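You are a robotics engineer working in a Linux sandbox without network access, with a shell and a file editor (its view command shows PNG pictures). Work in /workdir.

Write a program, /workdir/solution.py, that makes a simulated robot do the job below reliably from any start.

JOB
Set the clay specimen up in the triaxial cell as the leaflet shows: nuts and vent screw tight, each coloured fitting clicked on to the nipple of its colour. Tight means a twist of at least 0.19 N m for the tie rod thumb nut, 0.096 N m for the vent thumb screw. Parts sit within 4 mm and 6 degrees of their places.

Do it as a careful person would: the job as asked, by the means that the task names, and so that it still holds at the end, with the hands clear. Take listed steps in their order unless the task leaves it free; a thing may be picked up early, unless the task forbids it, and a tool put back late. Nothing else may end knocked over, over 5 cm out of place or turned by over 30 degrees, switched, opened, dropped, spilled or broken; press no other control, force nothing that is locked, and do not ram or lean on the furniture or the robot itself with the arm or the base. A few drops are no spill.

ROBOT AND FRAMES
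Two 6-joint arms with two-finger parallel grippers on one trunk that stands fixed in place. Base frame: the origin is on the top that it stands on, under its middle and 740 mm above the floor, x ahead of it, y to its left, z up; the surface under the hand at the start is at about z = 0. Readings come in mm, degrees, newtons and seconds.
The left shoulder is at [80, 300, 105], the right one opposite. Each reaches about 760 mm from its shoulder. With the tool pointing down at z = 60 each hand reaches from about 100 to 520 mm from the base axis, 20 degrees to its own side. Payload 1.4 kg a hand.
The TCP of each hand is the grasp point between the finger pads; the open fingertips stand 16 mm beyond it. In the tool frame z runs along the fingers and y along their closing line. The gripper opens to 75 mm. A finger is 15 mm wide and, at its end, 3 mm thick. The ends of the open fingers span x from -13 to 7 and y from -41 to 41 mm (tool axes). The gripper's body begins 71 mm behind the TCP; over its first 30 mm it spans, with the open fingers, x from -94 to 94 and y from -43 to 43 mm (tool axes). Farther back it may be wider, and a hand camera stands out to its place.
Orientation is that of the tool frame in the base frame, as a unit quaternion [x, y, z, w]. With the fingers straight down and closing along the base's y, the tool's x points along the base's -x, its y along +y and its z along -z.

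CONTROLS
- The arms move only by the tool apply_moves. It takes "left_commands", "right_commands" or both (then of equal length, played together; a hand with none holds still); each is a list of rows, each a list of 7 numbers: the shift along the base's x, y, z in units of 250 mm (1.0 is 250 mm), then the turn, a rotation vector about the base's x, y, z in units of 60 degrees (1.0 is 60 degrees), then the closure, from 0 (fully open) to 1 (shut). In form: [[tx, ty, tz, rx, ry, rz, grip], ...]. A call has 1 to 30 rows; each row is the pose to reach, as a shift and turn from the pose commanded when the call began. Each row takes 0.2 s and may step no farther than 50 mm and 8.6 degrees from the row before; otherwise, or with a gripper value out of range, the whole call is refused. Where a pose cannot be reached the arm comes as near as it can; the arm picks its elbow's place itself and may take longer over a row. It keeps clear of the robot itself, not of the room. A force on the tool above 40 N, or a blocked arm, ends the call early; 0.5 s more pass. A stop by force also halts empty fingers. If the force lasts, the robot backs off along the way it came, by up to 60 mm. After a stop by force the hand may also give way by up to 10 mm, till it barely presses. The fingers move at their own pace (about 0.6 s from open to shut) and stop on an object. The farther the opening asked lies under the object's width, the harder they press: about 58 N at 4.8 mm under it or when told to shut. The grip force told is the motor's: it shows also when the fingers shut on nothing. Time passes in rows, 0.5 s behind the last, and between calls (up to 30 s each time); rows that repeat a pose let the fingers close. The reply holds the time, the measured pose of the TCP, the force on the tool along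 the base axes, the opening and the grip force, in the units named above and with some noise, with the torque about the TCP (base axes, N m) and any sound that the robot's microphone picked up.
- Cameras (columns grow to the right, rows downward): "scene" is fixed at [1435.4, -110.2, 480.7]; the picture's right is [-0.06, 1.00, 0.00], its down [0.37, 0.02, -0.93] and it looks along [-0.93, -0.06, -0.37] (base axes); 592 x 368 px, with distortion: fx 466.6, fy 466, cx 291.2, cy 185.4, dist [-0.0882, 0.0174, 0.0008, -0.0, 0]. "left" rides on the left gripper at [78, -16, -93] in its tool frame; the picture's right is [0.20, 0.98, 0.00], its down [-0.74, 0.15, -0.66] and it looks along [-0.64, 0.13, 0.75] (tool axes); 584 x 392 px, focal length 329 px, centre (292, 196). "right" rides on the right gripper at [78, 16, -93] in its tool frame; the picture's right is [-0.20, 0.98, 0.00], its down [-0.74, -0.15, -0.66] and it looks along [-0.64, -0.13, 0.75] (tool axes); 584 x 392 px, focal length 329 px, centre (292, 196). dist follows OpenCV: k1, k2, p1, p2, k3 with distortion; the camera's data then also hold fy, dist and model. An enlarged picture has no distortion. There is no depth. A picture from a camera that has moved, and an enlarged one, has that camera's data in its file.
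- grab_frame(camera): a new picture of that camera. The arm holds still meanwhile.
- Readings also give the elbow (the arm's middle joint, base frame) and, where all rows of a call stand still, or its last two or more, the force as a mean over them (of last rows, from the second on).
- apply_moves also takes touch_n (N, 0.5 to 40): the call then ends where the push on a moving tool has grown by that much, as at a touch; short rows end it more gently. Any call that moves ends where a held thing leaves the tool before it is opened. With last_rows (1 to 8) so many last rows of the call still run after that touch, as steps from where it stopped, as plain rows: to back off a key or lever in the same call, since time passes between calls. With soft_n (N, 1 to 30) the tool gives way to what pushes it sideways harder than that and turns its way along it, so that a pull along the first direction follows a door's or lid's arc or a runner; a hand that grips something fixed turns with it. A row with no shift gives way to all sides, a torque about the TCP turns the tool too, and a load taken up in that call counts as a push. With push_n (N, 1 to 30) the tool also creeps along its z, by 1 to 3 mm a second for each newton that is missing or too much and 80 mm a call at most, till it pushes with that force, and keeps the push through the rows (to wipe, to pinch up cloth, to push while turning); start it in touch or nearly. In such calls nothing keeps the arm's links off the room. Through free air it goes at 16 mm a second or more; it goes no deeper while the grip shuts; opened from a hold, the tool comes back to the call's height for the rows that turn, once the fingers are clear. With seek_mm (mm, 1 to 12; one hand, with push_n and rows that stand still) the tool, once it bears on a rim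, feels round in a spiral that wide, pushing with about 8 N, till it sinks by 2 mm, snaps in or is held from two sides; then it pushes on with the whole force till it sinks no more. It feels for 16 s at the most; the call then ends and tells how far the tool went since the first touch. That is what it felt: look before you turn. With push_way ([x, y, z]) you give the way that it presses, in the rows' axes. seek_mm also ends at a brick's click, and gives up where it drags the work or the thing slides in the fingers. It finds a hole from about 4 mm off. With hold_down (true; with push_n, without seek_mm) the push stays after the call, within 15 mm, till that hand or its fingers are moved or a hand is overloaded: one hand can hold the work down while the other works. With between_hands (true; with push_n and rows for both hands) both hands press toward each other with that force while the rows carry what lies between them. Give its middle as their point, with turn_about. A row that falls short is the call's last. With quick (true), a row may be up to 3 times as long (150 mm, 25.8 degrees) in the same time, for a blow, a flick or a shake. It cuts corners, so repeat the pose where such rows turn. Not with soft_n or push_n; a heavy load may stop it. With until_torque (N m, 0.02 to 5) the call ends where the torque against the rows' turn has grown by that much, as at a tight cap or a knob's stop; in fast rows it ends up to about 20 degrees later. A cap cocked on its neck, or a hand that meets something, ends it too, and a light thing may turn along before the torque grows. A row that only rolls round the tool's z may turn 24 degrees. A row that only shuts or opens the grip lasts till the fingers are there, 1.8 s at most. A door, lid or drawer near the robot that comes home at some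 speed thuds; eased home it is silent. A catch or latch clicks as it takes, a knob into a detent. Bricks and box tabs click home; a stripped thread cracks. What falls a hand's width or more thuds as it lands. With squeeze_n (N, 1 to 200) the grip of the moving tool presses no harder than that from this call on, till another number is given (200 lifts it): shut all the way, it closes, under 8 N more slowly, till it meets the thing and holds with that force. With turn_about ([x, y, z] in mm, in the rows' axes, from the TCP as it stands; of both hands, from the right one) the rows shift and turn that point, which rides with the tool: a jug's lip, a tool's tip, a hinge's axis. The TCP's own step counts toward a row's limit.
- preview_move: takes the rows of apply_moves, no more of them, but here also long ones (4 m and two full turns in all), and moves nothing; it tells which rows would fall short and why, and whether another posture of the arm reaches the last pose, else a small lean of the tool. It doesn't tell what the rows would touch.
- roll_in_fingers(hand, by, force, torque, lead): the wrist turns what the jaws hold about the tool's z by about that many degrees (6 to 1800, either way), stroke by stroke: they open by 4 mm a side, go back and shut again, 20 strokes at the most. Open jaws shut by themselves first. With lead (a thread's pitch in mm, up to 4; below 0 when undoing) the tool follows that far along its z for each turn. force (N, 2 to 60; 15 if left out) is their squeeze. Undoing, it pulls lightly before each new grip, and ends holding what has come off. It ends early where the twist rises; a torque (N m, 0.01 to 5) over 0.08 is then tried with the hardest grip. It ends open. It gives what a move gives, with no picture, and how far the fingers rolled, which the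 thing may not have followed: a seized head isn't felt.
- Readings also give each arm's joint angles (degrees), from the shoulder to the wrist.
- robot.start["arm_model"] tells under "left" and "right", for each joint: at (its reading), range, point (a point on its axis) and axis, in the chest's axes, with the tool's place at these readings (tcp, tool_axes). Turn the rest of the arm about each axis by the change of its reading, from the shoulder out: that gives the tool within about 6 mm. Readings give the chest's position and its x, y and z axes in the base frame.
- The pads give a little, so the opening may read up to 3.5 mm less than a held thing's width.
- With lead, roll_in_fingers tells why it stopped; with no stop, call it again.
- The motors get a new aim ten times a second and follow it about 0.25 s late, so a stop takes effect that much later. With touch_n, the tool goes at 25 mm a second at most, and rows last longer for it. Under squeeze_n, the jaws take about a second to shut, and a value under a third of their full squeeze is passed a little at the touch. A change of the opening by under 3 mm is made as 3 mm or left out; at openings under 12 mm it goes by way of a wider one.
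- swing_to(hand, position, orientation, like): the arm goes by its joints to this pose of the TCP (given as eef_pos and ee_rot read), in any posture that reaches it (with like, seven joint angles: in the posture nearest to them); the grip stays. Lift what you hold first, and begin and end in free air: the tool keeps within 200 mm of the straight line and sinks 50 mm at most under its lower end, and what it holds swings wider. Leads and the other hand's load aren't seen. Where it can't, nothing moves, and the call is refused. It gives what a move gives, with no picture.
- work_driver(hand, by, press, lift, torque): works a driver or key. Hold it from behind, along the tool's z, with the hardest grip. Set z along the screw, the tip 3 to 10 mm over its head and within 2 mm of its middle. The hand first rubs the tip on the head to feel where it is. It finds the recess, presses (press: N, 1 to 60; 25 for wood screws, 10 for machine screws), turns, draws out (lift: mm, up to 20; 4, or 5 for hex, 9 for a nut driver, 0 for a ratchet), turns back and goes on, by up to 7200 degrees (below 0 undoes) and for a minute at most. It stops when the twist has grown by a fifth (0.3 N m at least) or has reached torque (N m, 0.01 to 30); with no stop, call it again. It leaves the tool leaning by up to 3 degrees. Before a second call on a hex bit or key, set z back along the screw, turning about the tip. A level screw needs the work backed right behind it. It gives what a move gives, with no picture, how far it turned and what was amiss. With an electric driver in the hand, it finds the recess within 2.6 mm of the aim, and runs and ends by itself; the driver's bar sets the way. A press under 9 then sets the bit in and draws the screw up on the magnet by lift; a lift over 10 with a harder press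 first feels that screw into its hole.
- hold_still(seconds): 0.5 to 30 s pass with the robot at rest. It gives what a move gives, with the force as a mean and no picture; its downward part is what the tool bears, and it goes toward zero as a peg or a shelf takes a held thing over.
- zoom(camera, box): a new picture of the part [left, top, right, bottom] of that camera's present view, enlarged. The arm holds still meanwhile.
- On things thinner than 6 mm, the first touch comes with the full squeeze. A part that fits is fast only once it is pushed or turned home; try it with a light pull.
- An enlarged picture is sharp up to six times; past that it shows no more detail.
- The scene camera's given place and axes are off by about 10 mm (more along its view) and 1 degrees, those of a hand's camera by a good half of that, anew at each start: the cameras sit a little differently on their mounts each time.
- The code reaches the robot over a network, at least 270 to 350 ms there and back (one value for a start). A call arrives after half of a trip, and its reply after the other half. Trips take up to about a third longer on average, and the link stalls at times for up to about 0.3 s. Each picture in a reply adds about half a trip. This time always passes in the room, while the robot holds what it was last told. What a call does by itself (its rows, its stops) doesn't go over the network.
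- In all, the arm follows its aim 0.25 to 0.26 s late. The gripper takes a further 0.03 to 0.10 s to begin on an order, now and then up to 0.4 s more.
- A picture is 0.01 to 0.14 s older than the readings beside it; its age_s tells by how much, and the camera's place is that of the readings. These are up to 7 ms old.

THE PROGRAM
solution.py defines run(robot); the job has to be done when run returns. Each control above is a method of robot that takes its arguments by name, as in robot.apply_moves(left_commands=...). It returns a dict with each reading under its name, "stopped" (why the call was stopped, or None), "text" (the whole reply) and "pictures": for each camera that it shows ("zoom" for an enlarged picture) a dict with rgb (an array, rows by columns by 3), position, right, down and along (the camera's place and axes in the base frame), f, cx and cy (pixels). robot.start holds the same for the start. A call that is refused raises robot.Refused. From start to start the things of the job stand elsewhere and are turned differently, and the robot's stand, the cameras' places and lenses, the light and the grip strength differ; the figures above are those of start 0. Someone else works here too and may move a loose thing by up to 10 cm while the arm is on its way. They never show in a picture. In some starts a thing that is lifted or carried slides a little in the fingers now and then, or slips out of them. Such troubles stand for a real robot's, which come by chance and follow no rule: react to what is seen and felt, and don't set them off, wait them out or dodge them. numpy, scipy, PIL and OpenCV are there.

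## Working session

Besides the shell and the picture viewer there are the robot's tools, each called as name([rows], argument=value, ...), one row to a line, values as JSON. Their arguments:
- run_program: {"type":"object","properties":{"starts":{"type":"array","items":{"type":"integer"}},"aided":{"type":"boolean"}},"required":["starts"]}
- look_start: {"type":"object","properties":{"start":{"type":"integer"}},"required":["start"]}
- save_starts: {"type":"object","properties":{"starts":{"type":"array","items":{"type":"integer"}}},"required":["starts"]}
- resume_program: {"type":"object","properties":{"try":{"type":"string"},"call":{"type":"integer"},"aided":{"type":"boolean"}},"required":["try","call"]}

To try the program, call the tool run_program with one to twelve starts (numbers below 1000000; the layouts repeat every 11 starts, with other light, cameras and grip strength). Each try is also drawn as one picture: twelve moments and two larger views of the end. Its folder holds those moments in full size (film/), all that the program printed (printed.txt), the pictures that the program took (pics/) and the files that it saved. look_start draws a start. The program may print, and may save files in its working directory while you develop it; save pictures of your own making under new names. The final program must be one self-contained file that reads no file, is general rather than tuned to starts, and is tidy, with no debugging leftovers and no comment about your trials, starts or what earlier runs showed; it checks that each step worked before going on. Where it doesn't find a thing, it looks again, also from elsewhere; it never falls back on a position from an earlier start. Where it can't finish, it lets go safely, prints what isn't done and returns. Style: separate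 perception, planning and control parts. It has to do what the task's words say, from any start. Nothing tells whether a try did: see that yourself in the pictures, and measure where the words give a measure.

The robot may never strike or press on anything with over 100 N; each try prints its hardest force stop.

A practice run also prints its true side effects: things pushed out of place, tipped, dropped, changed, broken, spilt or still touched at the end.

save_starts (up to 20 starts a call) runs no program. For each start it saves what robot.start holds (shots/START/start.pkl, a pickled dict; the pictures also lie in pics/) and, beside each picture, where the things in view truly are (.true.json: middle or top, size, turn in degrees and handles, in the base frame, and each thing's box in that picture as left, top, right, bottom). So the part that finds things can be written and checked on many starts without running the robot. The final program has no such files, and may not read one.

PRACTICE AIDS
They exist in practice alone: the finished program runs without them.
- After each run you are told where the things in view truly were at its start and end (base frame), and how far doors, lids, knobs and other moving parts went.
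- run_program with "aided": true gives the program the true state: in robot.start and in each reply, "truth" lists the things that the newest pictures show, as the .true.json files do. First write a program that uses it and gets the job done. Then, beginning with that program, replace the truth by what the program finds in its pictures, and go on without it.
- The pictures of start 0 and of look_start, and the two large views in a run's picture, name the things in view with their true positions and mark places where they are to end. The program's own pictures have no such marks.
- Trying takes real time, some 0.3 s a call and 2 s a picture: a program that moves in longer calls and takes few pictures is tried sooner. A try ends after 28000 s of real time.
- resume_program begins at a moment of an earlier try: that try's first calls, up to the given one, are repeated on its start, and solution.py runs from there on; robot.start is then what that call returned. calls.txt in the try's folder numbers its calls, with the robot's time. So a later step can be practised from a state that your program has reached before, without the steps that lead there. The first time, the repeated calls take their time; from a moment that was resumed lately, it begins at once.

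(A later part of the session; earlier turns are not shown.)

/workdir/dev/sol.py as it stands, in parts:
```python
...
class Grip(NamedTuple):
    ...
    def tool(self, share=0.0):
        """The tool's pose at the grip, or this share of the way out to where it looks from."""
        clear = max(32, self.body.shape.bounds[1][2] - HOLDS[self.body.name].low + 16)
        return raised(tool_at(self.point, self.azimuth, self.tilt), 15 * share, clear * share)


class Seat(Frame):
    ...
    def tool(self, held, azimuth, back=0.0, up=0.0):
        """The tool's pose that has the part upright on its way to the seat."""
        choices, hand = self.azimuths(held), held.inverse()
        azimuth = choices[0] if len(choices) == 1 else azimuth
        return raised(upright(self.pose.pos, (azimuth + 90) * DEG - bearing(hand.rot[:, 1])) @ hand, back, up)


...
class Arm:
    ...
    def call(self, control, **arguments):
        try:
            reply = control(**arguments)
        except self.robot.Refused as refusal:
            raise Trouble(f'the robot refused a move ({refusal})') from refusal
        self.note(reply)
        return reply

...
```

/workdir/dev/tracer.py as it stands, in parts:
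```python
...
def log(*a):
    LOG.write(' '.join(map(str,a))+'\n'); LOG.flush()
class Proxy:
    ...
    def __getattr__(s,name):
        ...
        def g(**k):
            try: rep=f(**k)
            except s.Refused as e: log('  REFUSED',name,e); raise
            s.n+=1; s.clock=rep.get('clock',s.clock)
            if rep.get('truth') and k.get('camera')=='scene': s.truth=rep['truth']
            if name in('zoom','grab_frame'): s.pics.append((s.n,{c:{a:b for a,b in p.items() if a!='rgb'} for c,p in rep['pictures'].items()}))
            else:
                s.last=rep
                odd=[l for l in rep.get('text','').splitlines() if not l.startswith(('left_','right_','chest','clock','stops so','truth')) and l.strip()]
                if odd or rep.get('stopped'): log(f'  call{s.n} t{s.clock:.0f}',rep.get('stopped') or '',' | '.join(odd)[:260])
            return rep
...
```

```bash
cd /workdir; sed -n 140,325p src/g_tasks.py; cat src/d_sight.py
```

```text
            for rank, (seat, space) in enumerate(zip(seats, spaces)):
                for taking, grip in rated if seat.keyed else rated[:1]:
                    if taking * 0.9 ** rank > best[0]:
                        giving = self.way_in(space, seat, grip.held)[0]
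                        ease = min(taking, giving) * (0.9 + 0.1 * max(taking, giving)) * 0.9 ** rank
                        best = max(best, (ease, grip, seat), key=lambda choice: choice[0])
            if best[0] > 0.72:
                break
        return best

    def parking(self, arm, body, count=6):
        """Free places, the one that is least in the arm's way first."""
        if body.name == 'pad':
            return [Seat(Pose(None, (x, 56, PLATE_TOP)), self.named('base')) for x in (58, -58)]
        radius, _, height = body.shape.bounds[1]
        root, base, rest = arm_root(arm.side) * (1, 1, 0), self.named('base').pose, self.named('rest').pose
        pulled = rest.shifted(130 * unit(root - rest.pos))
        goals = [base.pos, base(70 * heading(30 * DEG))]
        if body.name != 'head':
            goals += [*pulled([(90, 0, 0), (-90, 0, 0)]), *rest([(70, 0, 0), (0, 0, 0)]),
                      *(other.pose.pos for other in (self.named('head'), *self.parked) if other is not body)]
        lanes = np.vstack([np.linspace(goal, goal + unit(root - goal) * min(150 + 3 * height, norm(root - goal)), 25)
                           for goal in np.multiply(goals, (1, 1, 0))])
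        spots = grid(np.arange(150, 750, 15), np.arange(-500, 400, 15), 0)
        reach = np.linalg.norm(spots - root, axis=1)
        merit = (np.minimum(self.clearance(spots + 4 * UP, [body]) - radius, 50) * 2
                 + np.minimum(np.linalg.norm(spots[:, None] - lanes, axis=2).min(axis=1) - radius, 80) * 2
                 - np.abs(reach - 490) / 4 - np.linalg.norm(spots - body.pose.pos, axis=1) / 30)
        merit[self.inland(spots) < radius - 10] = -np.inf
        seats = []
        for _ in range(count):
            spot = spots[merit.argmax()]
            merit[np.linalg.norm(spots - spot, axis=1) < 50] = -np.inf
            seats.append(Seat(upright(spot)))
        return seats

    def stopovers(self, arm, body, seat):
        """Places on the table in which a keyed body is turned well for its seat, the best first."""
        start, rated = body.pose, []
        for spot in self.parking(arm, body, 3):
            for yaw in np.arange(-90, 61, 15):
                body.place(upright(spot.pose.pos, seat.pose.yaw + yaw * DEG))
                rated.append((self.grip(arm, body, [seat])[0], Seat(body.pose, keyed=True)))
        body.place(start)
        return [stop for ease, stop in sorted(rated, key=lambda pair: -pair[0]) if ease > 0.3]

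    def reach(self, arm, body):
        """The ease of the best grip on a body."""
        return max((rated[0][0] for rated in self.grips(arm, body) if rated), default=0.0)

    def hook(self, arm, rest):
        """The tool's poses that put the held ram behind the rest and swing its near end in, and where that ends."""
        start, pad = rest.pose, self.named('pad')
        swung = [start.turned(turn * DEG * UP, start((-75, 0, 0))) for turn in range(0, 43, 3)]
        for count in range(3, len(swung) - 1):
            rest.place(swung[count])
            if self.reach(arm, pad) > 0.45:
                break
        rest.place(start)

        def tool(point, azimuth, lean):
            foot = point + np.sin(lean * DEG) * (6 * UP + 6 * heading(azimuth * DEG)) - UP
            return Seat(upright(foot)).tool(arm.held, azimuth).turned(lean * DEG * heading((azimuth - 90) * DEG), foot)

        space, behind = self.surroundings(arm, by_load=[None, rest]), start((86, -45, 0))
        ways = grid(bearing(behind - arm_root(arm.side)) / DEG + np.arange(-12, 28, 3), np.arange(0, 37, 3))
        ease, *way = max((space.ease([tool(behind, *way)]) * (1 - way[1] / 100), *way) for way in ways)
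        if ease < 0:
            raise Trouble('the disc rest is too far off')
        return [tool(behind, *way)] + [tool(pose((86, -36, 0)), *way) for pose in swung[:count + 2]], swung[count]

    def slide(self, arm, rest, goals, worth=lambda: 1.0):
        """The grip and the goal for sliding the rest to one of the goals, the earlier the better.

        `worth` rates a goal while the rest stands there.
        """
        start, family, post = rest.pose, rest.family(self.bodies), Pose(None, HOLDS['rest'].at)
        grips = sorted((pair for rated in self.grips(arm, rest) for pair in rated), key=lambda pair: -pair[0])
        space, best = self.space(arm, HOLDS['rest'].width, family, [None]), (0.0, None, None)
        for rank, goal in enumerate(goals):
            keen = 1 - 0.5 * rank / len(goals)
            if not grips or best[0] > 0.75 * grips[0][0] * keen:
                break
            path = [between(start @ post, goal @ post, share) @ post.inverse() for share in (1, 0.5, 0.25, 0.75)]
            if self.clearance(np.vstack([pose(rest.shape.skin) for pose in path]), family).min() < 12:
                continue
            rest.place(goal)
            keen *= worth()
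            rest.place(start)
            for taking, grip in grips:
                if taking * keen > best[0] * 1.05:
                    ease = min(taking, space.ease(pose @ grip.held.inverse() for pose in path)) * keen
                    best = max(best, (ease, grip, goal), key=lambda choice: choice[0])
        return best

    def slide_in(self, arm, rest):
        """A slide of the rest that brings all that it carries into easy reach."""
        root, loads = arm_root(arm.side) * (1, 1, 0), rest.family(self.bodies)[1:]
        way = unit(rest.pose.pos - root)
        reach = max(far for far in range(450, 760, 5)
                    if arm.model.room(arm.model.solve(tool_at(root + far * way + 17 * UP, bearing(way) / DEG, 49))) > 8)
        post, ends = rest.pose(HOLDS['rest'].at), np.array([(90, 0, 0), (-90, 0, 0)])
        goals = [rest.pose.turned(UP * turn * DEG, post).shifted((x, y, 0))
                 for x, y, turn in grid(np.arange(-210, 1, 15), np.arange(-120, 121, 20), np.arange(-48, 49, 12))]
        goals = [goal for goal in goals if self.inland(goal(ends)).min() > 10
                 and max(norm((goal(load.local.pos) - root)[:2]) for load in loads) < reach]
        goals.sort(key=lambda goal: np.linalg.norm(goal(ends) - rest.pose(ends), axis=1).sum())

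        def worth():
            space = self.space(arm, HOLDS['disc'].opening, by_hand=[None, rest, *loads])
            return min(max(space.ease(map(Grip(load, bearing(way) / DEG + turn, tilt).tool, (0, 1)))
                           for turn, tilt in grid(np.arange(-45, 46, 15), (43, 46, 49))) for load in loads)

        return self.slide(arm, rest, goals, worth)

    def slide_back(self, arm, rest, home):
        """A slide of the rest to where it stood, or as near to that as the arm gets."""
        inward, post = unit((arm_root(arm.side) - home.pos) * (1, 1, 0)), home(HOLDS['rest'].at)
        goals = [home.turned(UP * turn * DEG, post).shifted(short * inward)
                 for short, turn in grid(np.arange(0, 46, 5), (0, 8, -8, 16))]
        goals = sorted((goal for goal in goals if apart(goal, home)[0] < 40), key=lambda goal: np.dot(apart(goal, home), (1, 1)))
        return self.slide(arm, rest, goals)

    def arc(self, arm, body):
        """The tilt and the two azimuths between which the hand has room to turn a screw."""
        hold, best = HOLDS[body.name], (0.0, None)
        space, corner = self.space(arm, hold.width + 12, [body]), body.pose.pos + hold.low * UP
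        for tilt in range(46, 25, -4):
            eases = [space.ease(tool_at(corner - drop * UP, azimuth, tilt) for drop in (7, -2, -30)) for azimuth in AZIMUTHS]
            for steps in range(5, int(STROKE / 6) + 1):
                least = np.min([np.roll(eases, -k) for k in range(steps + 1)], axis=0)
                merit, first = steps * min(least.max(), 0.25), AZIMUTHS[least.argmax()]
                best = max(best, (merit + 0.1 * least.max(), (tilt, first, first + 6 * steps)), key=lambda choice: choice[0])
        return best[1]

    def free_turn(self, arm, pose, axis):
        """Angles through which the hand can turn its load clockwise from a pose."""
        space, turns = self.space(arm, arm.opening, [arm.load]), [0.0]
        while turns[-1] > -90 and space.ease(
                raised(pose.turned((turns[-1] - 6) * DEG * UP, axis), 0, up) for up in (0, 32)) > 0.1:
            turns.append(turns[-1] - 6)
        return turns

    def viewpoints(self, arm, point, turns=(-50, -25, 0, 25, 50), rolls=(-35, 0, 35)):
        """Postures, well clear of everything, from which the hand camera looks at a point."""
        space, mount, found = self.space(arm, FULL_OPENING), arm.camera.local, []
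        for distance, tilt, turn, roll in grid((260, 340), (0, 12, 24, 36), turns, rolls):
            rot = aim(bearing(point - arm_root(arm.side)) / DEG + turn, tilt) @ rot_z(roll * DEG)
            pose = Pose(rot, point - rot @ mount(distance * unit([0, -0.25, 1])))
            posture = arm.model.solve(pose)
            if arm.model.room(posture) > 12 and space.gap(posture, 45) > 40 and SIDE_SIGN[arm.side] * pose.pos[1] < 150:
                found.append(posture)
        return found

    def calibration(self, arm, count=6):
        """The viewpoints of the base that tell the most about the arm's errors."""
        postures = self.viewpoints(arm, self.named('base').pose((0, -20, 50)))
        slopes = [arm.model.predict(posture, arm.model.factors(posture))[1] for posture in postures]
        covariance, chosen = arm.model.covariance, []
        while slopes and len(chosen) < count:
            doubts = [rows @ covariance @ rows.T + ArmModel.SCATTER for rows in slopes]
            best = int(np.argmax(np.linalg.det(doubts)))
            rows = slopes.pop(best)
            covariance = covariance - covariance @ rows.T @ np.linalg.solve(doubts[best], rows @ covariance)
            chosen.append(postures.pop(best))
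        return chosen

    def side_view(self, arm, point):
        """A posture from which the hand camera sees a point across the other arm's way of looking."""
        space, mount, best = self.space(arm, FULL_OPENING), arm.camera.local, (-np.inf, None)
        for side, height, turn, tilt in grid(np.arange(75, 131, 10), (-40, 0, 40), (0, 15, 30), np.arange(26, 57, 6)):
            rot = aim(side + 180 + turn, tilt)
            tool = Pose(rot, point + 340 * heading(side * DEG) + height * UP - rot @ mount.pos)
            across, down, along = (tool @ mount).inverse()(point)
            posture = arm.model.solve(tool)
            merit = min(arm.model.room(posture), 12) / 6 - abs(side - 95) / 30 - abs(across / along) + height / 200
            if merit > best[0] and -0.45 < down / along < -0.12 and arm.model.room(posture) > 4 and space.gap(posture, 40) > 30:
                best = (merit, posture)
        return best[1]

    def aside(self, arm):
        """A posture in which the arm is out of the way."""
        space, sign = self.space(arm, FULL_OPENING), -SIDE_SIGN[arm.side]
        postures = [arm.model.solve(Pose(aim(sign * turn, 35), arm_root(arm.side) + 290 * heading(sign * turn * DEG) + 190 * UP))
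                    for turn in (45, 30, 15, 0)]
        return max(postures, key=lambda posture: space.gap(posture, 70))


# =====================================================================================
# Perception: taking pictures and keeping the model of the scene in line with them
# =====================================================================================
TABLE_AREA = ((50, -700), (950, 350))
STANDING = spread((2.5, 2.5, 0.3), 0)
IN_FINGERS = spread((2, 0.4, 2), (1.5, 5, 1.5))


class Sight:
    """The cameras, and the bodies that they have shown."""

    def __init__(self, robot):
        self.robot, self.bodies = robot, []
        self.lens = robot.start['pictures']
        self.camera = Frame(camera_pose(self.lens['scene']))

    def enlarged(self, camera, frame, point, half):
        """A picture of what lies within about `half` millimetres of a point."""
        lens, seen = self.lens[camera], frame.pose.inverse()(point)
        size, slope = np.array(lens['rgb'].shape[1::-1]), seen[:2] / seen[2]
        middle = slope * (1 + lens.get('dist', [0])[0] * slope @ slope) * lens['f'] + (lens['cx'], lens['cy'])
        reach = size * np.clip(lens['f'] * half / seen[2] / size[0], 1 / 14, 0.499)
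        middle = np.clip(middle, reach, size - reach)
        return self.robot.zoom(camera=camera, box=[*(middle - reach), *(middle + reach)])['pictures']['zoom']

    def scene_view(self, point, half, screens=()):
        return View(self.enlarged('scene', self.camera, point, half), Frame(self.camera.pose), screens)

    def hand_view(self, arm, point=None, half=None, screens=()):
        picture = (self.robot.grab_frame(camera=arm.side)['pictures'][arm.side] if point is None
                   else self.enlarged(arm.side, arm.camera, point, half))
        return View(picture, arm.camera, [*arm.fingers, *screens])

    def panorama(self):
        """The scene camera's view, put together from enlarged pictures."""
        height, width = self.lens['scene']['rgb'].shape[:2]
        boxes = [np.multiply((x, y, x + 1 / 3, y + 1 / 3), (width, height) * 2)
                 for y in (0.163, 0.435, 0.666) for x in (0, 0.222, 0.444, 0.666)]
        tiles = [self.robot.zoom(camera='scene', box=box.tolist())['pictures']['zoom'] for box in boxes]
        return self.with_table(View(stitch(tiles), self.camera))

    def with_table(self, view):
        """Gives a view the table's colour, against which the other colours are judged."""
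        points = grid(np.arange(60, 800, 18), np.arange(-420, 250, 18), 0)
        points = points[(points[:, 0] > 300) & (points[:, 1] < 100) | bool(self.bodies)]
        view.table = view.commonest(points[view.sees(points, self.bodies)])
        return view

    def survey(self):
        """Finds all the things in the scene camera's view and gives those that remain in doubt."""
        view, given, doubtful = self.panorama(), self.camera.local, []
        for name, rise in (('head', 15), ('specimen', 8), ('base', 8), ('leaflet', 0), ('rest', 3), ('tray', 3),
                           ('yellow', 0), ('red', 0), ('blue', 0), ('chamber', 0)):
            body = Body(name, SHAPES[name], Pose())
            family = [body] + [Body(part, SHAPES[part], Pose(None, at), body) for part, at in CARRIED.get(name, ())]
            if Search([view], family, self.bodies).run(*TABLE_AREA, rise) < FOUND:
                doubtful.append(body)
            self.bodies += family
            if rise:
                self.level(view, given, doubtful)
        trunk, doubt = Body('trunk', SHAPES['trunk'], Pose()), spread((15, 15, 0), 0)
        Fit([(view, [trunk])], {trunk: doubt}, self.bodies).scan(trunk, doubt).refine()
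        self.bodies.append(trunk)
        for frame in [self.camera] + [body for body in self.bodies if body.parent is None]:
            frame.local = frame.local.shifted(-trunk.pose.pos)
        self.level(view, given, doubtful)
        return doubtful

    def level(self, view, given, doubtful):
        """Fits the scene camera's place and the things' places so that they all stand on the table."""
        roots = [body for body in self.bodies if body.parent is None and body.name != 'trunk']
        found = {frame: frame.local for frame in (self.camera, *roots)}
        self.camera.local = given
        for body in roots:
            body.local = upright(body.pose.pos * (1, 1, 0), body.pose.yaw)
        sure = [body for body in self.bodies if body.name != 'leaflet' and body.chain()[-1] not in doubtful]
        free = {body: spread((80, 80, 0.05), (0, 0, 8 * body.shape.turns)) for body in roots}
        fit = Fit([(view, sure)], {self.camera: spread(10, 0.8), **free}, self.bodies)
        for frame, local in found.items():
            frame.local = local
        fit.refine((3, 2))

    def learn_arm(self, arm, shots):
        """Finds the hand camera's mount from the fingers, then the arm's errors from the things seen.

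        A shot is a view with the joints' readings and their play. Gives the number of shots that fitted.
        """
        doubt, things, fitted = spread(5, 0.7), [body for body in self.bodies if body.name != 'leaflet'], 0
        Fit([(view, arm.fingers) for view, _, _ in shots], {arm.camera: doubt}).scan(
            arm.camera, doubt, 1000).refine((8, 5, 3, 2, 2))
        now = arm.joints, arm.slack
        for view, arm.joints, arm.slack in shots:
            for seed in range(4):
                arm.forget()
                doubt = 1.5 * arm.model.doubt(arm.joints, arm.factors) + spread(1.5, 0.3)
                fit = Fit([(view, things)], {arm.hand: 9 * doubt}, self.bodies)
                if fit.scan(arm.hand, doubt, 1500, seed).refine((8, 5, 3, 2, 2)).support()[0] > 0.68:
                    arm.model.learn(arm.joints, arm.factors, arm.pose, fit.information - fit.stiffness)
                    fitted += 1
                    break
        arm.joints, arm.slack = now
        arm.forget()
        return fitted

    def near(self, point, reach):
        return [body for body in self.bodies if body.name not in ('leaflet', 'trunk')
                and norm(body.middle - point) < body.shape.extent + reach]

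    @staticmethod
    def best_fit(sights, free, scans, screens, judge):
        """Fits, and scans wider and wider until the judge finds enough of the edges."""
        start, best = {frame: frame.local for frame in free}, (-1.0, None, None)
        for seed, widen in enumerate((1, 3, 8)):
            for frame, local in start.items():
                frame.local = local
            fit = Fit(sights, {frame: doubt * (widen if frame in scans else 1) for frame, doubt in free.items()}, screens)
            for frame in scans:
                fit.scan(frame, free[frame] * widen, 1200, seed)
            merit = judge(fit.refine((6, 4, 3, 2, 2))) - 0.04 * seed
            best = max(best, (merit, fit, {frame: frame.local for frame in free}), key=lambda tried: tried[0])
            if best[0] > 0.62:
                break
        merit, fit, found = best
        for frame, local in (found if merit > 0.4 else start).items():
            frame.local = local
        return merit

    def in_hand(self, arm):
        """Corrects the load's place in the fingers and tells whether it was seen there."""
        body = arm.load
        view = self.hand_view(arm, body.middle, 1.5 * body.shape.extent + 8)
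        return self.best_fit([(view, [body])], {arm.grasp: IN_FINGERS}, [arm.grasp], (),
                             lambda fit: fit.support()[0]) > 0.4

    def look(self, arm, point, half, target=None, doubt=STANDING, eye=None):
        """Corrects the hand's frame, its load and the things near a point; tells whether they fitted.

        `doubt` is that of the target's place. `eye` is the other arm, if its camera sees the point too.
        """
        arm.forget()
        things, hand = self.near(point, 1.3 * half), [arm.palm]
        close, scene = self.hand_view(arm, point, half), self.scene_view(point, max(1.5 * half, 105), hand)
        sights = [(close, things), (scene, things + arm.fingers)]
        free = {arm.hand: arm.model.doubt(arm.joints, arm.factors) + spread(2.5, 0.3), scene.frame: spread(0.5, 0.03)}
        if eye:
            sights.append((self.hand_view(eye, point, max(1.3 * half, 105), hand), things + arm.fingers))
            free[eye.hand] = spread(0.5, 0.06)
        for root in {body.chain()[-1] for body in things} - {arm.hand}:
            free[root] = spread((0.8, 0.8, 0), (0, 0, 0.4 * root.shape.turns))
        scans = [arm.hand]
        for frame, covariance in ((arm.load and arm.grasp, IN_FINGERS / 3), (target, doubt)):
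            if frame:
                free[frame] = covariance
                scans.append(frame)
        main = close if close.shows(point) else scene

        def judge(fit):
            if target:
                share, count = fit.support(target, main)
                return share * min(1, count / 20)
            return min(fit.support(view=main)[0], fit.support(arm.load)[0] + 0.1 if arm.load else 1)

        merit = self.best_fit(sights, free, scans, self.bodies, judge)
        for mover in filter(None, (arm, eye)):
            mover.believe()
        return merit > 0.5

    def place_hand(self, arm, without=()):
        """Corrects the hand's frame by all that its camera shows, and gives that view."""
        arm.forget()
        view = self.hand_view(arm)
        things = [body for body in self.bodies if body.name != 'leaflet' and body not in without]
        doubt = arm.model.doubt(arm.joints, arm.factors) + spread(2.5, 0.3)
        self.best_fit([(view, things)], {arm.hand: doubt}, [arm.hand], things, lambda fit: fit.support()[0])
        arm.believe()
        return view

    def search(self, arm, body, reach):
        """Looks for a body within `reach` of where it was, or else all over the table; tells whether it is found."""
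        family, parent, before = body.family(self.bodies), body.parent, body.pose
        others = [other for other in self.bodies if other not in family]
        area = (before.pos[:2] - reach, before.pos[:2] + reach) if reach else TABLE_AREA
        views = [self.with_table(self.place_hand(arm, family)), self.panorama()]
        views[1].screens = [arm.palm, *arm.fingers]
        body.attach(None)
        if Search(views, family, others).run(*area) > FOUND:
            under = [other for other in others if other.name in BOARD_TOP
                     and other.shape.gap(other.pose.inverse()([body.pose.pos]), 3) < 3]
            body.attach(under[0] if under and body.pose.pos[2] > 3 else None)
            return True
        body.place(before)
        body.attach(parent)
        return False
```

View /workdir/runs/062_start22/film/06_139s.png

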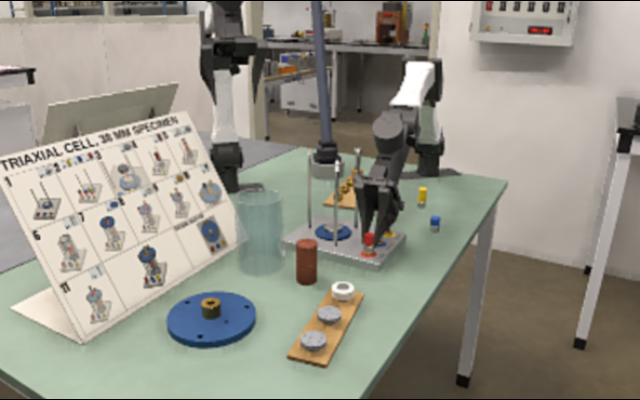

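```bash
cd /workdir; cat > dev/lg.sh <<'EOF'
#!/bin/bash
# lg.sh run start [from-regex] : filtered log
sed -E 's/(left|right) joints allow a turn about the tool.s z of: \[[^]]*\]( \| )?//g; s/; the commanded pose is now the measured one//g; s/(stopped in row [^|]*) (.*)\1/\1 \2/' /workdir/logs/$1_start$2/log.txt | grep -vE '^  call[0-9]+ t[0-9]+ *$' | sed -n "/${3:-^##}/,/${4:-XXXX}/p" | cut -c1-${W:-220}
EOF
chmod +x dev/lg.sh
python3 - <<'EOF'
import re
s=open('/workdir/dev/tracer.py').read()
s=s.replace("'stops so','truth'))","'stops so','truth','left joints','right joints'))")
s=s.replace("log(f'  call{s.n} t{s.clock:.0f}',rep.get('stopped') or '',' | '.join(odd)[:260])","log(f'  call{s.n} t{s.clock:.0f}',(' | '.join(odd) or rep.get('stopped')).replace('; the commanded pose is now the measured one','')[:260])")
open('/workdir/dev/tracer.py','w').write(s)
EOF
dev/lg.sh 062 26 "## connect"; dev/lg.sh 062 29 "## connect" | grep -E "##|press|call|FEEL|!!!|close_on"
```

```text
## connect('red',) try0 t86 c51 real106
  at l[318.2 171.4  67.2] miss[ 1.7 -0.4  1.7] c53 w40.0 
  look#2 c56 True [0.9] 1s hand[ 3.8 -2.9 -2.1][0.3 0.5 0.1] red[ 0.6 -0.1 -0.1]0E[-0.4 -1.5 -0.1]
  settle 1.3 -0.8,-0.1,-1.0 -0.8,0.0,-1.0 -0.4,0.3,-1.9 0.2,0.1,-1.3
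  shut 20.1 miss[-0.2  0.1 -1.4] F53.1
  close_on red az-24 t40 True
  in_hand#3 c64 True [0.75] 0s grasp[ 0.6 -0.2  0.4][-1.2 -5.5 -0. ]
  at l[506.1 -52.2  82.8] miss[ 0.7  2.4 -1.1] c65 w20.1 
  in_hand#4 c66 True [0.95] 0s grasp[-1.9  1.1  0.9][3.4 6.3 0. ]
  look#5 c72 True [0.8] 1s hand[ 0.4 -1.7  1.6][-0.4 -0.4  0.4] grasp[ 0.4 -0.3 -0.7][ 1.4  2.4 -0. ]E[-5.5 -2.1  0.3]
  FEEL True miss[-1.4  0.4 -4.6] after -1.8,-0.6,-7.6 -1.7,0.0,-4.4 -1.0,-0.3,-2.4 0.2,-0.4,-0.8 -0.2,-0.4,-1.2 -0.3,-0.3,-0.5 -0.4,-0.2,0.5 -0.1,-0.5,1.9 -0.3,-0.3,0.5 -0.1,-0.4,1.2 -0.2,-0.3,1.3 -0.2,-0.2,1.8 -0.1,-0.3
  insert 
  descend -1.4,0.2,0.8 -1.0,0.3,3.3
  press 10 miss[-0.2 -0.5  2. ] F[-0.7 -0.5 10.8] 
  call90 t150  heard: snap
  press 0 miss[-0.6  0.5  0.2] F[-4.4  4.1 -1.6] 
  press -2.5 miss[-1.   0.7  0.2] F[ 0.   0.2 -1.8] 
  press 0 miss[-0.7  0.2  1. ] F[ 0.7 -1.2  0.1] 
  released red at [507.5 -57.1  26.5] off[-0.3 -0.   0. ] t157
  look#6 c98 True [0.89] 1s hand[0.4 0.1 0.3][0.1 0.3 0. ] red[ 0.8 -0.2  0.8]-0E[-3.9 -2.2  0.3]
## connect('blue',) try0 t161 c98 real201
  at l[444.6  98.3  66.2] miss[ 0.3  0.1 -0.1] c100 w40.0 
  look#7 c103 True [0.86] 1s hand[ 2.8 -0.4  0.4][ 0.3  0.1 -0.3] blue[ 0.3 -0.4 -0.1]-0E[-1.9 -2.6 -0.1]
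  settle 0.4 0.8,0.8,-0.3 0.7,0.9,-0.3 0.2,-0.3,-0.2
  shut 20.1 miss[ 0.1 -0.6 -0.1] F52.9
  close_on blue az-30 t28 True
  in_hand#8 c110 True [0.98] 0s grasp[-0.2  0.2  0.7][-0.9 -2.5 -0. ]
  at l[461.7 -30.2  83.3] miss[-0.7  1.6 -1.9] c111 w20.1 
  in_hand#9 c112 True [0.95] 0s grasp[-0.1  0.1  0. ][ 0.1  0.  -0. ]
  look#10 c118 True [0.74] 1s hand[ 0.8 -2.3  0.3][-0.  -0.5  1. ] grasp[ 0.4 -0.2 -0.5][0.7 0.6 0. ]E[-4.1 -2.  -0. ]
  insert 0.1,0.3,2.5 -0.0,-0.1,1.3 0.0,-0.1,1.2 -2.2,-1.7,-8.2 -2.2,-0.9,-6.7 -0.6,-0.6,-1.4 -0.6,-0.6,-0.2 -0.5,-0.1,0.6 -0.4,-0.2,0.3 0.1,-0.5,1.5 0.2,-0.5,1.7 0.1,-0.1,0.4 -0.0,-0.0,1.1 -0.0,0.3,0.5
  descend 0.1,0.3,1.1 0.4,-0.0,2.8
  press 10 miss[-0.3 -1.3 -0.3] F[-4.2  2.3  7.8] 
  press 10 miss[ 0.1 -1.1 -0.1] F[-1.2  0.5  8.7] 
  call135 t214  heard: snap
  press 0 miss[-0.6  0.5 -0.3] F[ 1.1 -1.8  0.5] 
  press -2.5 miss[-0.7  0.7 -0.5] F[-2.2  1.6 -4.1] 
  press 0 miss[-0.6  0.5 -0.2] F[ 2.  -2.6  0.9] 
  released blue at [462.5 -31.8  26.5] off[-0.3  0.4  0. ] t221
  look#11 c143 True [0.86] 1s hand[-0.3  0.3  0.8][-0.3 -0.4 -1. ] blue[ 0.5 -0.3  0.6]0E[-3.  -2.1  0.1]
## connect('yellow',) try0 t225 c143 real293
  at l[405.7 192.2  82.8] miss[-0.4 -0.7  0.4] c145 w40.0 
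  look#12 c148 True [0.87] 1s hand[ 1.4 -2.2 -0.5][ 0.1 -0.4  0.1] yellow[-0.8  0.4 -0. ]0E[-2.  -1.3 -0. ]
  settle 1.9 -0.6 -0.5,-1.0,-0.6 -0.7,0.7,-1.7 -0.7,0.8,-1.7 1.3,0.5,-1.2
  shut 19.6 miss[ 1.4  0.7 -1.1] F53.0
  close_on yellow az-18 t20 True
  in_hand#13 c157 True [1.0] 0s grasp[ 0.4 -0.2  0.7][-0.5 -2.   0. ]
  at l[418.6  -8.6  99. ] miss[-1.   0.3 -1.2] c158 w19.6 
  in_hand#14 c159 True [0.97] 0s grasp[-0.1  0.1  0.1][ 0.1 -0.2 -0. ]
  look#15 c165 True [0.81] 1s hand[ 1.1 -2.1  0.5][-0.2 -0.   0.2] grasp[ 0.1  0.  -0.7][ 1.6  1.6 -0. ]
  insert -0.4,-0.1,0.7 -0.7,-0.0,-0.1 -0.7,0.1,-0.2 -0.6,-0.3,-4.1 -0.5,-0.1,-3.3 0.2,-1.1,-1.4 -0.0,-0.9,-1.0 -1.5,0.7,-0.4 -0.2,0.1,1.4 0.3,-0.4,2.0 0.3,-0.4,2.9 0.0,-0.1,1.2 -0.1,0.1,0.2 -0.2,0.2,0.3
  descend 0.2,-0.2,1.7 0.1,-0.0,1.9
  press 10 miss[ 0.4 -1.1  1.1] F[-0.6 -0.4  8.9] 
  press 10 miss[ 0.2 -1.1  0.6] F[-0.3  0.4  8.8] 
  call182 t282  heard: snap
  press 0 miss[-0.  -0.3  0.4] F[ 1.8 -1.4  0.6] 
  press -2.5 miss[-0.3 -0.3  0.1] F[ 0.4 -0.6 -2. ] 
  press 0 miss[-0.  -0.4  0.5] F[ 2.5 -2.6  0.7] 
  released yellow at [416.3  -7.5  26.5] off[-0.5 -0.4  0. ] t288
  look#16 c190 True [0.98] 1s hand[0.1 0.8 0.2][ 0.3  0.2 -0.1] yellow[0.2 0.5 0.9]0
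  at l[347.8 299.1 295.7] miss[-0.7 -1.   1.9] c191 w33.7 
  at r[ 350.3 -299.9  294.5] miss[ 0.3  0.1 -0.6] c192 w75.0 
  at l[349.6 298.8 294.3] miss[-0.4 -1.1 -0.7] c193 w33.7 
## end t299 c193 real382 cpu30
## connect('red',) try0 t87 c51 real134
  close_on red az-18 t36 True
  FEEL True miss[-2.1 -0.5 -7.5] after -0.3,1.1,-5.9 -0.8,0.8,-5.0 -1.0,0.1,-1.0 -0.3,1.0,0.5 -1.0,0.9,-0.5 -1.0,0.9,0.5 0.8,-0.5,1.2 0.4,-0.1,0.1 1.2,-0.2,1.2 0.9,-0.4,2.1 0.6,-0.5,1.8 0.1,0.0,1.1 0.5,-0.3,1.9 -0.5,-0.1
  press 10 miss[-0.3 -1.2  1. ] F[ 0.6 -1.  10.1] 
  press 10 miss[-0.5 -1.8  1.2] F[-1.1  0.6 10.3] 
  call89 t151  heard: snap
  press 0 miss[-1.5 -0.5  0.4] F[-0.9  1.7  0.3] 
  press -2.5 miss[-1.9 -0.   0.1] F[ 0.  -1.1 -2.6] 
  press 0 miss[-1.4 -0.5  0.7] F[-1.1  1.5  0.5] 
## connect('blue',) try0 t162 c97 real235
  close_on blue az-24 t28 True
  press 10 miss[ 0.8 -1.5  0.3] F[ 2.3 -2.8 10.9] 
  press 10 miss[ 0.1 -1.9  0.4] F[ 0.9 -1.   9. ] 
  call134 t216  heard: snap
  press 0 miss[-0.8 -0.3  0.2] F[-1.   1.5 -3. ] 
  press -2.5 miss[-1.  -0.1  0.3] F[-0.7 -0.3 -2.3] 
  press 0 miss[-0.7 -0.4  0.3] F[ 0.6 -0.7  0.2] 
## connect('yellow',) try0 t226 c142 real323
  close_on yellow az-24 t20 True
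  press 10 miss[-0.8 -0.5 -0.2] F[-1.4  0.3  7.9] 
  call176 t274  heard: snap
  press 0 miss[-1.   0.5  0.2] F[ 3.6 -1.8  1.4] 
  press -2.5 miss[-1.4  0.6 -0.1] F[-0.7  1.1 -2.7] 
  press 0 miss[-1.   0.4  0.2] F[ 1.3 -0.7  0.7] 
## end t292 c187 real397 cpu32
```

```bash
cd /workdir; dev/lg.sh 062 111 "## park" | head -50; echo; dev/lg.sh 062 120 "## park" | head -30
```

```text
## park('chamber',) try0 t82 c51 real120
  at r[ 462.7 -245.6  174.9] miss[-3.2 -0.8  0.1] c53 w27.5 
  look#2 c56 True [0.95] 1s hand[ 0.4 -0.5  1.5][-0.  -0.   0.1] chamber[ 1.1 -0.2  0.2]-0E[-5.6 -3.3  0.2]
  settle 0.9 0.6,0.5,0.5
  shut 7.0 miss[ 1.5 -0.2  0.1] F56.6
  close_on chamber az6 t55 True
  in_hand#3 c61 True [0.85] 0s grasp[ 0.2 -2.6  1.2][-0.6 -0.6 -0.4]
  at l[349.1 299.5 293.8] miss[-0.9 -0.5 -1.2] c62 w75.0 
  at r[166.2 222.8 167.1] miss[-0.5  1.   0.7] c63 w7.0 
  in_hand#4 c64 True [0.81] 0s grasp[13.3 11.7  5.7][ 5.  -5.6  0.2]
  settle 5.1 -0.1,3.2,4.0 0.1,3.2,4.0 0.1,3.1,3.8 0.0,3.4,3.4 0.1,3.7,3.6
  press 2.0 miss[0.7 6.5 9.3] F[-1.9 -1.6 -0.2] 0.4,4.6,4.5 0.5,4.3,5.3 0.8,5.1,6.8 0.8,4.9,8.2 0.9,5.2,9.6
  !!! the chamber does not go down on its seat park>stand>lower>bear_down 
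## park('chamber',) try1 t127 c76 real171
  at r[166.9 227.  165.6] miss[ 0.1 -0.2 -0. ] c77 w6.8 
  in_hand#5 c78 True [0.86] 0s grasp[ 2.3 -2.9 -1.2][-1.6 -0.8  0.2]
  settle 2.7 .1,2.6,2.0 -1.4,2.3,2.0 -0.5,2.0,2.6 0.3,1.7,1.8 0.7,1.6,2.0
  press 2.0 miss[1.4 5.3 8. ] F[0.6 0.5 0.8] 1.2,4.1,3.3 1.4,4.0,4.8 1.3,3.9,6.0 1.3,3.8,7.6 1.1,3.8,8.8
  !!! the chamber does not go down on its seat park>stand>lower>bear_down 
## park('chamber',) try2 t142 c90 real190
  at r[166.  224.3 165.6] miss[-0.7 -2.7 -2.1] c91 w7.0 
  in_hand#6 c92 True [0.84] 0s grasp[ 0.6 -0.4 -0.7][-0.3  0.2  0.2]
  settle 7.0 1.8,6.0,4.3 1.8,5.9,4.2 1.6,5.8,4.2 1.6,5.6,4.3 1.7,5.4,4.1
  press 2.0 miss[0.9 7.9 9.5] F[-1.1 -2.  -1.2] 1.2,5.4,5.9 1.2,5.7,6.7 0.5,7.5,7.1 0.6,7.3,8.5 0.4,7.1,9.4
  !!! the chamber does not go down on its seat park>stand>lower>bear_down 
## park('chamber',) try3 t157 c104 real209
  at r[165.8 227.7 167.5] miss[-0.5  1.5 -1.1] c105 w6.3 
  in_hand#7 c106 True [0.78] 0s grasp[-6.6  3.7 -0.8][ 1.7  2.2 -0.1]
  settle 4.7 1.7,4.2,3.3 1.7,4.4,2.5 1.7,4.4,2.8 1.8,4.4,2.4 1.5,3.8,2.2
  press 2.0 miss[2.  6.  8.6] F[-0.7 -1.4  0.2] 1.5,3.6,3.6 1.5,3.9,5.2 1.5,4.3,6.5 1.3,4.7,7.4 1.4,4.8,9.1
  !!! the chamber does not go down on its seat park>stand>lower>bear_down 
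  at r[165.1 222.4 160.7] miss[-2.5 -0.7 -7.1] c119 w6.3 
  in_hand#8 c120 True [0.88] 0s grasp[0.8 0.1 0.2][-0.4 -0.5  0.3]
  settle 4.0 0.2,4.7,2.8 0.3,4.5,2.7 0.3,4.1,2.6 0.4,3.8,2.8 0.5,3.1,2.5
  press 2.0 miss[1.3 5.4 8.7] F[-1.2 -2.8 -0.8] 0.5,2.6,4.2 0.6,2.8,5.3 0.8,3.5,6.6 0.9,4.1,7.8 1.0,4.1,9.2
  at r[ 356.8 -295.6  300.9] miss[11.7  5.7  4.5] c133 w6.3 
  at l[349.7 299.9 293.8] miss[-0.3 -0.1 -1.2] c134 w75.0 
## end t195 c134 real256 cpu25

## park('chamber',) try0 t95 c66 real160
  at r[ 521.1 -232.3  175.8] miss[ 1.6 -2.7  0.9] c68 w28.2 
  look#3 c71 True [0.87] 1s hand[-2.3  0.7  1.7][-0.5  0.  -0. ] chamber[ 0.5 -0.   0. ]0E[ 3.3 -0.9  0. ]
  settle 0.6 -0.4,0.1,0.5
  shut 7.0 miss[-0.3  0.2  0.3] F53.4
  close_on chamber az6 t55 True
  in_hand#4 c76 True [0.93] 0s grasp[13.  -2.3  3.5][-1.5 -3.4  1.7]
  at l[350.1 298.8 295.6] miss[ 0.2 -1.2  0.6] c77 w74.9 
  at r[318.5 138.3 166. ] miss[ 1.2  0.1 -0. ] c78 w7.0 
  in_hand#5 c79 True [0.9] 0s grasp[-0.8 -0.9 -0.7][-0.8  0.8  0.3]
  settle 1.0 1.3,0.4,0.3 0.7,0.8,0.1 0.1,0.2,-1.0
  press 2.0 miss[2.1 2.6 4.6] F[2.1 3.1 0.5] -0.1,0.3,-0.1 0.0,0.5,1.2 0.5,1.1,2.7 1.0,2.2,3.8 1.0,2.1,5.4
  !!! the chamber does not go down on its seat park>stand>lower>bear_down 
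## park('chamber',) try1 t139 c89 real205
  at r[316.  137.5 168. ] miss[0.7 1.3 1.8] c91 w7.0 
  in_hand#6 c92 True [0.86] 0s grasp[-2.2 -1.  -0.1][ 1.3  0.  -1.4]
  settle 0.8 -0.2,-1.3,-1.2 1.8,1.6,0.5 0.4,1.1,-0.4 0.2,0.7,-0.4
  press 2.0 miss[3.  3.9 4.3] F[-1.6 -2.  -2.4] 0.2,0.7,1.0 0.8,1.7,1.6 1.8,3.2,2.8 2.0,3.3,4.0 2.3,3.3,5.7
  !!! the chamber does not go down on its seat park>stand>lower>bear_down 
## park('chamber',) try2 t155 c103 real225
  at r[317.9 141.2 167.6] miss[0.2 0.6 1.4] c105 w7.0 
  in_hand#7 c106 True [0.84] 0s grasp[ 2.  -6.6 -0.9][-2.9 -1.5 -0.3]
  settle 1.2 ,-1.2 0.2,1.1,-0.6 0.3,1.0,-0.7 0.4,-1.3,-0.6 -0.1,-1.1,-0.3
  press 2.0 miss[2.9 2.  4.1] F[0.2 2.  0.6] -0.0,-1.0,0.9 1.2,-0.5,3.5 1.2,0.2,2.7 2.0,1.3,3.7 1.8,1.8,5.1
  !!! the chamber does not go down on its seat park>stand>lower>bear_down 
## park('chamber',) try3 t172 c118 real247
  at r[320.5 139.8 170. ] miss[ 1.  -0.9  1.2] c120 w7.0 
  in_hand#8 c121 True [0.87] 0s grasp[-3.6 -0.7  1.3][ 1.8  0.6 -1.6]
  settle 0.6 1.0,-0.6,0.0 0.6,-0.2,0.1
  press 2.0 miss[4.3 4.6 4.9] F[1.8 0.5 0.5] 0.5,0.6,0.9 1.3,2.1,1.7 2.6,3.1,2.9 2.8,3.7,4.1 3.4,4.2,5.4
```

```bash
cd /workdir; W=250 dev/lg.sh 062 223 "## set_chamber" | head -60
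```

```text
## set_chamber() try0 t89 c51 real128
  at r[ 532.9 -310.1  174.4] miss[ 1.4  2.1 -1.1] c53 w28.4 
  look#2 c56 True [0.87] 1s hand[ 2.  1. -0.][0.1 0.1 0.3] chamber[ 0.7 -0.5  0.1]-0E[-0.7  3.4  0.1]
  settle 0.9 0.4,1.1,-0.4 0.3,1.0,-0.2 0.2,-0.6,-0.7
  shut 6.7 miss[ 0.5 -0.6 -0.9] F59.1
  close_on chamber az0 t51 True
  in_hand#3 c63 True [0.88] 0s grasp[-2.2  1.6  1.1][ 1.1 -0.5  1. ]
  at r[ 401.1 -184.4  355.5] miss[ 0.  -1.3 -0.8] c64 w6.7 
  in_hand#4 c65 True [0.85] 0s grasp[ 1.2  0.1 -0.1][-0.  -0.  -0.4]
  settle 1.4 1.0,-1.2,-1.2 0.6,-0.3,-1.2
  look#5 c70 True [0.91] 0s hand[-14.6   3.   -2.4][0.2 0.3 0.2] grasp[ 0.  -0.1  0. ][-0.  -0.   0.1]E[-15.9   5.6  -2.5]
  settle 1.2 -5.4,1.3,-3.7 -1.2,2.3,-1.9 -0.4,1.0,-2.3 0.5,0.9,-0.6
  look#6 c101 True [0.87] 1s hand[15.5 -3.7  4.6][-0.2 -0.5 -0.4] grasp[ 1.1 -1.  -0.3][-0.4 -0.9  0.3]E[-3.1  2.  -0. ]
  FEEL False miss[30.1  3.1 13. ] after -0.6,-0.2,1.0 -0.3,-0.5,0.5 3.3,0.2,6.6 6.4,0.4,6.9 5.5,-1.1,1.1 5.3,-0.8,3.0 5.0,-0.1,1.6 5.1,0.0,1.7 4.9,0.1,3.3 5.0,0.2,0.5 5.7,1.3,3.6 6.3,1.5,2.6 6.6,1.6,2.6 6.8,1.6,4.7 7.2,2.7,4.6 8.0,2.9,5.3 7.9,2.8,2.8
  look#7 c126 True [0.85] 1s hand[ 1.  -2.5 -1.1][ 0.2  0.1 -0.3] grasp[-0.9  0.8  0.2][ 0.3  0.9 -0.3]E[-1.2  1.8  0.1]
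  FEEL False miss[32.2  2.9 13.7] after 30.7,0.1,11.8 30.5,0.3,14.0 29.8,1.2,15.1 30.2,-0.9,16.9 31.4,-0.8,17.7 31.6,-0.7,18.9 32.7,-1.3,19.1 33.8,-0.6,19.3 34.2,-0.3,20.0 35.1,-0.4,20.4 36.4,-0.6,20.4 36.9,-0.4,21.1 37.8,0.2,21.5 39.8,-0.1,21.5 40.2
  look#8 c151 True [0.79] 1s hand[ 1.6  0.5 -1. ][0.1 1.  0.2] grasp[ 2.6 -1.7  0.3][-0.8 -1.2 -0.1]E[-0.   1.4  0.3]
  FEEL False miss[34.3  0.8 14.1] after 32.0,-0.7,14.5 31.9,-1.0,17.0 31.8,-1.2,17.3 32.4,0.6,18.8 33.7,0.4,18.8 34.0,0.4,19.9 34.8,0.2,20.3 35.3,-0.6,21.5 36.1,-0.6,21.8 37.3,-0.2,22.6 37.2,0.5,23.3 39.4,0.2,23.2 41.3,-0.2,23.0 42.2,0.9,23.0 42.6,0.
  look#9 c176 True [0.83] 1s hand[-2.2  0.9 -0.5][-0.7  1.  -0.2] grasp[ 3.  -1.2  0.8][-0.5 -1.8  0.3]E[-2.8  2.3 -0. ]
  FEEL False miss[29.7  2.2 12.8] after 35.9,-0.4,16.6 36.3,-1.7,18.9 36.7,-2.9,18.8 34.2,-1.1,19.4 34.2,-1.0,20.5 34.3,-0.8,21.3 34.7,-0.4,21.5 35.7,-0.7,22.2 36.0,-0.8,23.2 36.5,-0.1,23.6 37.0,0.8,23.7 37.6,1.7,22.0 37.8,1.8,22.8 38.6,2.0,21.9 38.6
  !!! the chamber does not go on set_chamber>insert 
## set_chamber() try1 t353 c195 real483
  at r[ 397.8 -182.2  353.7] miss[-1.6  0.8 -1.1] c199 w6.4 
  in_hand#10 c200 True [0.84] 0s grasp[-6.7 -0.9 -2.2][-0.4  3.1 -0.1]
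  settle 0.7 -2.1,0.4,-4.7 -2.0,0.6,-3.9 0.3,0.1,-0.6
  look#11 c206 True [0.91] 0s hand[-12.9   2.8  -2.5][0.2 0.3 0.2] grasp[ 0.5 -0.   0. ][ 0.  -0.3  0. ]E[-15.7   5.   -2. ]
  settle 2.1 0.5,-0.0 1.3,-0.0,1.8 2.1,-1.3,1.8 1.6,-1.1,0.9 1.5,-1.0,0.9
  look#12 c238 True [0.86] 1s hand[13.1 -3.7  4.5][-0.2 -0.3 -0.5] grasp[ 2.  -0.2  0.1][-0.1 -0.5 -0.3]E[-2.9  2.8  0.7]
  FEEL False miss[30.1  2.1 13.5] after -0.1,0.4,-3.3 -0.9,0.7,0.3 2.5,1.8,6.5 8.1,1.9,8.5 7.4,-0.6,-1.4 7.4,-0.6,1.7 7.0,-0.8,4.2 7.3,-0.2,2.0 7.7,0.4,3.5 7.7,0.7,3.8 8.4,2.1,4.8 8.8,2.6,4.4 9.3,3.4,4.5 9.7,3.0,5.1 10.2,3.2,7.5 10.7,3.5,7.2 10.6,2.5
  look#13 c263 True [0.86] 1s hand[ 0.7 -1.3 -0.9][ 0.1 -0.1 -0.1] grasp[-0.6  0.3  0. ][ 0.1  0.3 -0. ]E[-2.1  2.   0.5]
  FEEL False miss[31.2  0.9 13.5] after 30.3,0.2,12.1 30.3,-0.3,14.4 30.8,-0.4,14.6 31.5,-1.4,16.0 31.3,-1.3,17.2 31.8,-0.9,18.3 32.3,-0.7,18.8 33.2,-0.4,19.3 35.0,-0.5,19.3 35.7,-0.9,19.9 36.1,-1.0,20.7 37.1,0.0,21.3 37.3,0.8,21.9 39.6,0.8,22.1 39.5
  look#14 c288 True [0.86] 1s hand[-0.3 -0.2  0.3][-0.1  0.1 -0.1] grasp[ 0.4 -0.1 -0.2][-0.1 -0.1 -0. ]E[-3.   2.3  0.6]
  FEEL False miss[31.4  0.3 13.3] after 32.9,-1.2,14.7 32.6,-0.7,16.7 32.8,-1.0,16.8 33.6,-1.9,18.8 34.3,-1.5,19.0 34.7,-1.4,19.7 35.7,-1.8,20.1 36.8,-2.1,20.9 37.4,-1.2,21.2 37.5,-0.2,21.9 38.8,0.2,22.1 39.7,1.0,22.9 39.7,1.2,23.2 40.5,2.4,23.6 40.4
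  look#15 c313 True [0.82] 1s hand[ 1.1  0.  -0.9][0.3 0.  0.2] grasp[-0.  -0.4 -0.1][-0.2  0.  -0. ]E[-1.4  2.4 -0.5]
  FEEL False miss[31.6  0.6 12.6] after 32.4,-1.4,12.2 32.0,-1.1,14.5 32.1,-2.1,15.4 31.3,-0.8,17.6 31.1,0.3,18.5 32.0,0.5,18.6 32.0,0.6,19.7 33.6,0.2,19.8 34.7,0.6,20.5 35.3,0.4,21.0 36.4,0.1,21.6 38.0,0.2,21.3 39.3,0.7,21.8 39.2,0.8,22.8 39.4,0.9,2
  !!! the chamber does not go on set_chamber>insert 
## set_chamber() try2 t598 c332 real811
  at r[ 395.2 -183.5  355.4] miss[-1.4 -0.9 -2. ] c336 w6.4 
  in_hand#16 c337 True [0.9] 0s grasp[4.  1.1 1.2][ 0.5 -2.3  0.3]
  settle 1.6 -0.2,0.3,-2.6 -0.1,0.4,-1.5
  look#17 c342 True [0.78] 0s hand[-3.2  6.6 -2.4][-0.1 -0.2  0.1] grasp[ 0.1  0.  -0. ][-0.  0. -0.]E[-2.5  9.  -0.8]
  settle 1.7 -1.0,1.8,-0.5 -0.3,1.3,0.9
  look#18 c371 True [0.85] 1s hand[ 0.8 -6.4  2.3][ 0.   0.8 -0.1] grasp[ 1.5 -0.8 -0.5][-0.3 -0.6 -0. ]E[-2.9  2.5  0.6]
  insert -0.6,0.0,-2.5 0.4,0.3,-0.2 0.1,-0.3,-0.4 0.6,-0.1,0.9 -0.1,-0.3,-1.9 -1.1,-0.7,-0.0 -0.1,-0.6,0.3 0.9,-0.1,0.9 1.1,0.0,0.4 0.1,-0.4,1.0 -0.5,-0.7,-0.9 0.2,0.6,0.6 -0.2,0.4,0.0 -0.6,0.0,0.8 -0.3,0.3,0.0 0.2,0.4,0.4 -0.7,-0.2,-0.4 0.4,0.1,-0.4
  press 6 miss[ 2.7 -0.7  2.1] F[ 1.6 -0.3  4.6] 
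  press 0 miss[ 2.2 -1.3  1.3] F[0.4 0.9 0.5] 
  released chamber at [ 395.4 -144.1   22. ] off[ 2.2 -1.3  0. ] t666
## set_head() try0 t667 c388 real895
  at r[ 622.  -410.    66.9] miss[0.3 3.6 0.3] c390 w50.2 
  look#19 c393 True [0.96] 1s hand[2.  0.5 0.4][ 0.1  0.3 -0.2] head[ 0.2 -0.3  0.2]-0E[-0.2  3.8 -0.3]
  settle 1.3 ,-1.6,-1.5 0.5,-0.7,0.4 0.9,0.1,0.7 0.9,0.2,0.4 0.8,0.9,-0.5
  shut 29.3 miss[ 1.1  0.8 -0.3] F59.2
  close_on head az12 t48 True
  in_hand#20 c402 True [0.99] 0s grasp[0.3 0.  0.3][ 0.   0.1 -0.2]
  at r[ 386.  -149.2  238.8] miss[-2.2 -4.5 -7.7] c403 w29.3 
  at l[391.3  86.8 243. ] miss[ 0.6 -0.8 -1.6] c405 w75.1 
  place_hand#21 c407  [0.94] 0s hand[-2.1 -0.3 -0.2][ 0.2 -0.1  0.1]
  in_hand#22 c408 True [1.0] 0s grasp[ 0.1 -0.  -0. ][-0.  -0.  -0.3]
  look#23 c415 True [0.91] 1s hand[-0.3  0.6  0.5][ 0.1 -0.   0.3] grasp[-0.   0.   0.1][0.1 0.  0.2]E[-1.9  2.  -0. ]
  insert -2.0,-2.9,-6.1 -1.8,-0.9,-3.5 -1.3,-0.6,-3.1 0.1,0.4,-0.2 -0.6,0.8,-0.1 0.2,-0.3,0.3 -0.1,-0.5,-0.2 -0.6,1.0,0.6 -0.3,0.6,1.2 0.8,-1.0,1.0 0.0,-0.2,0.9 0.0,-0.1,1.9 -0.2,0.5,0.7 0.1,0.8,1.8 -0.3,0.6,1.6
```

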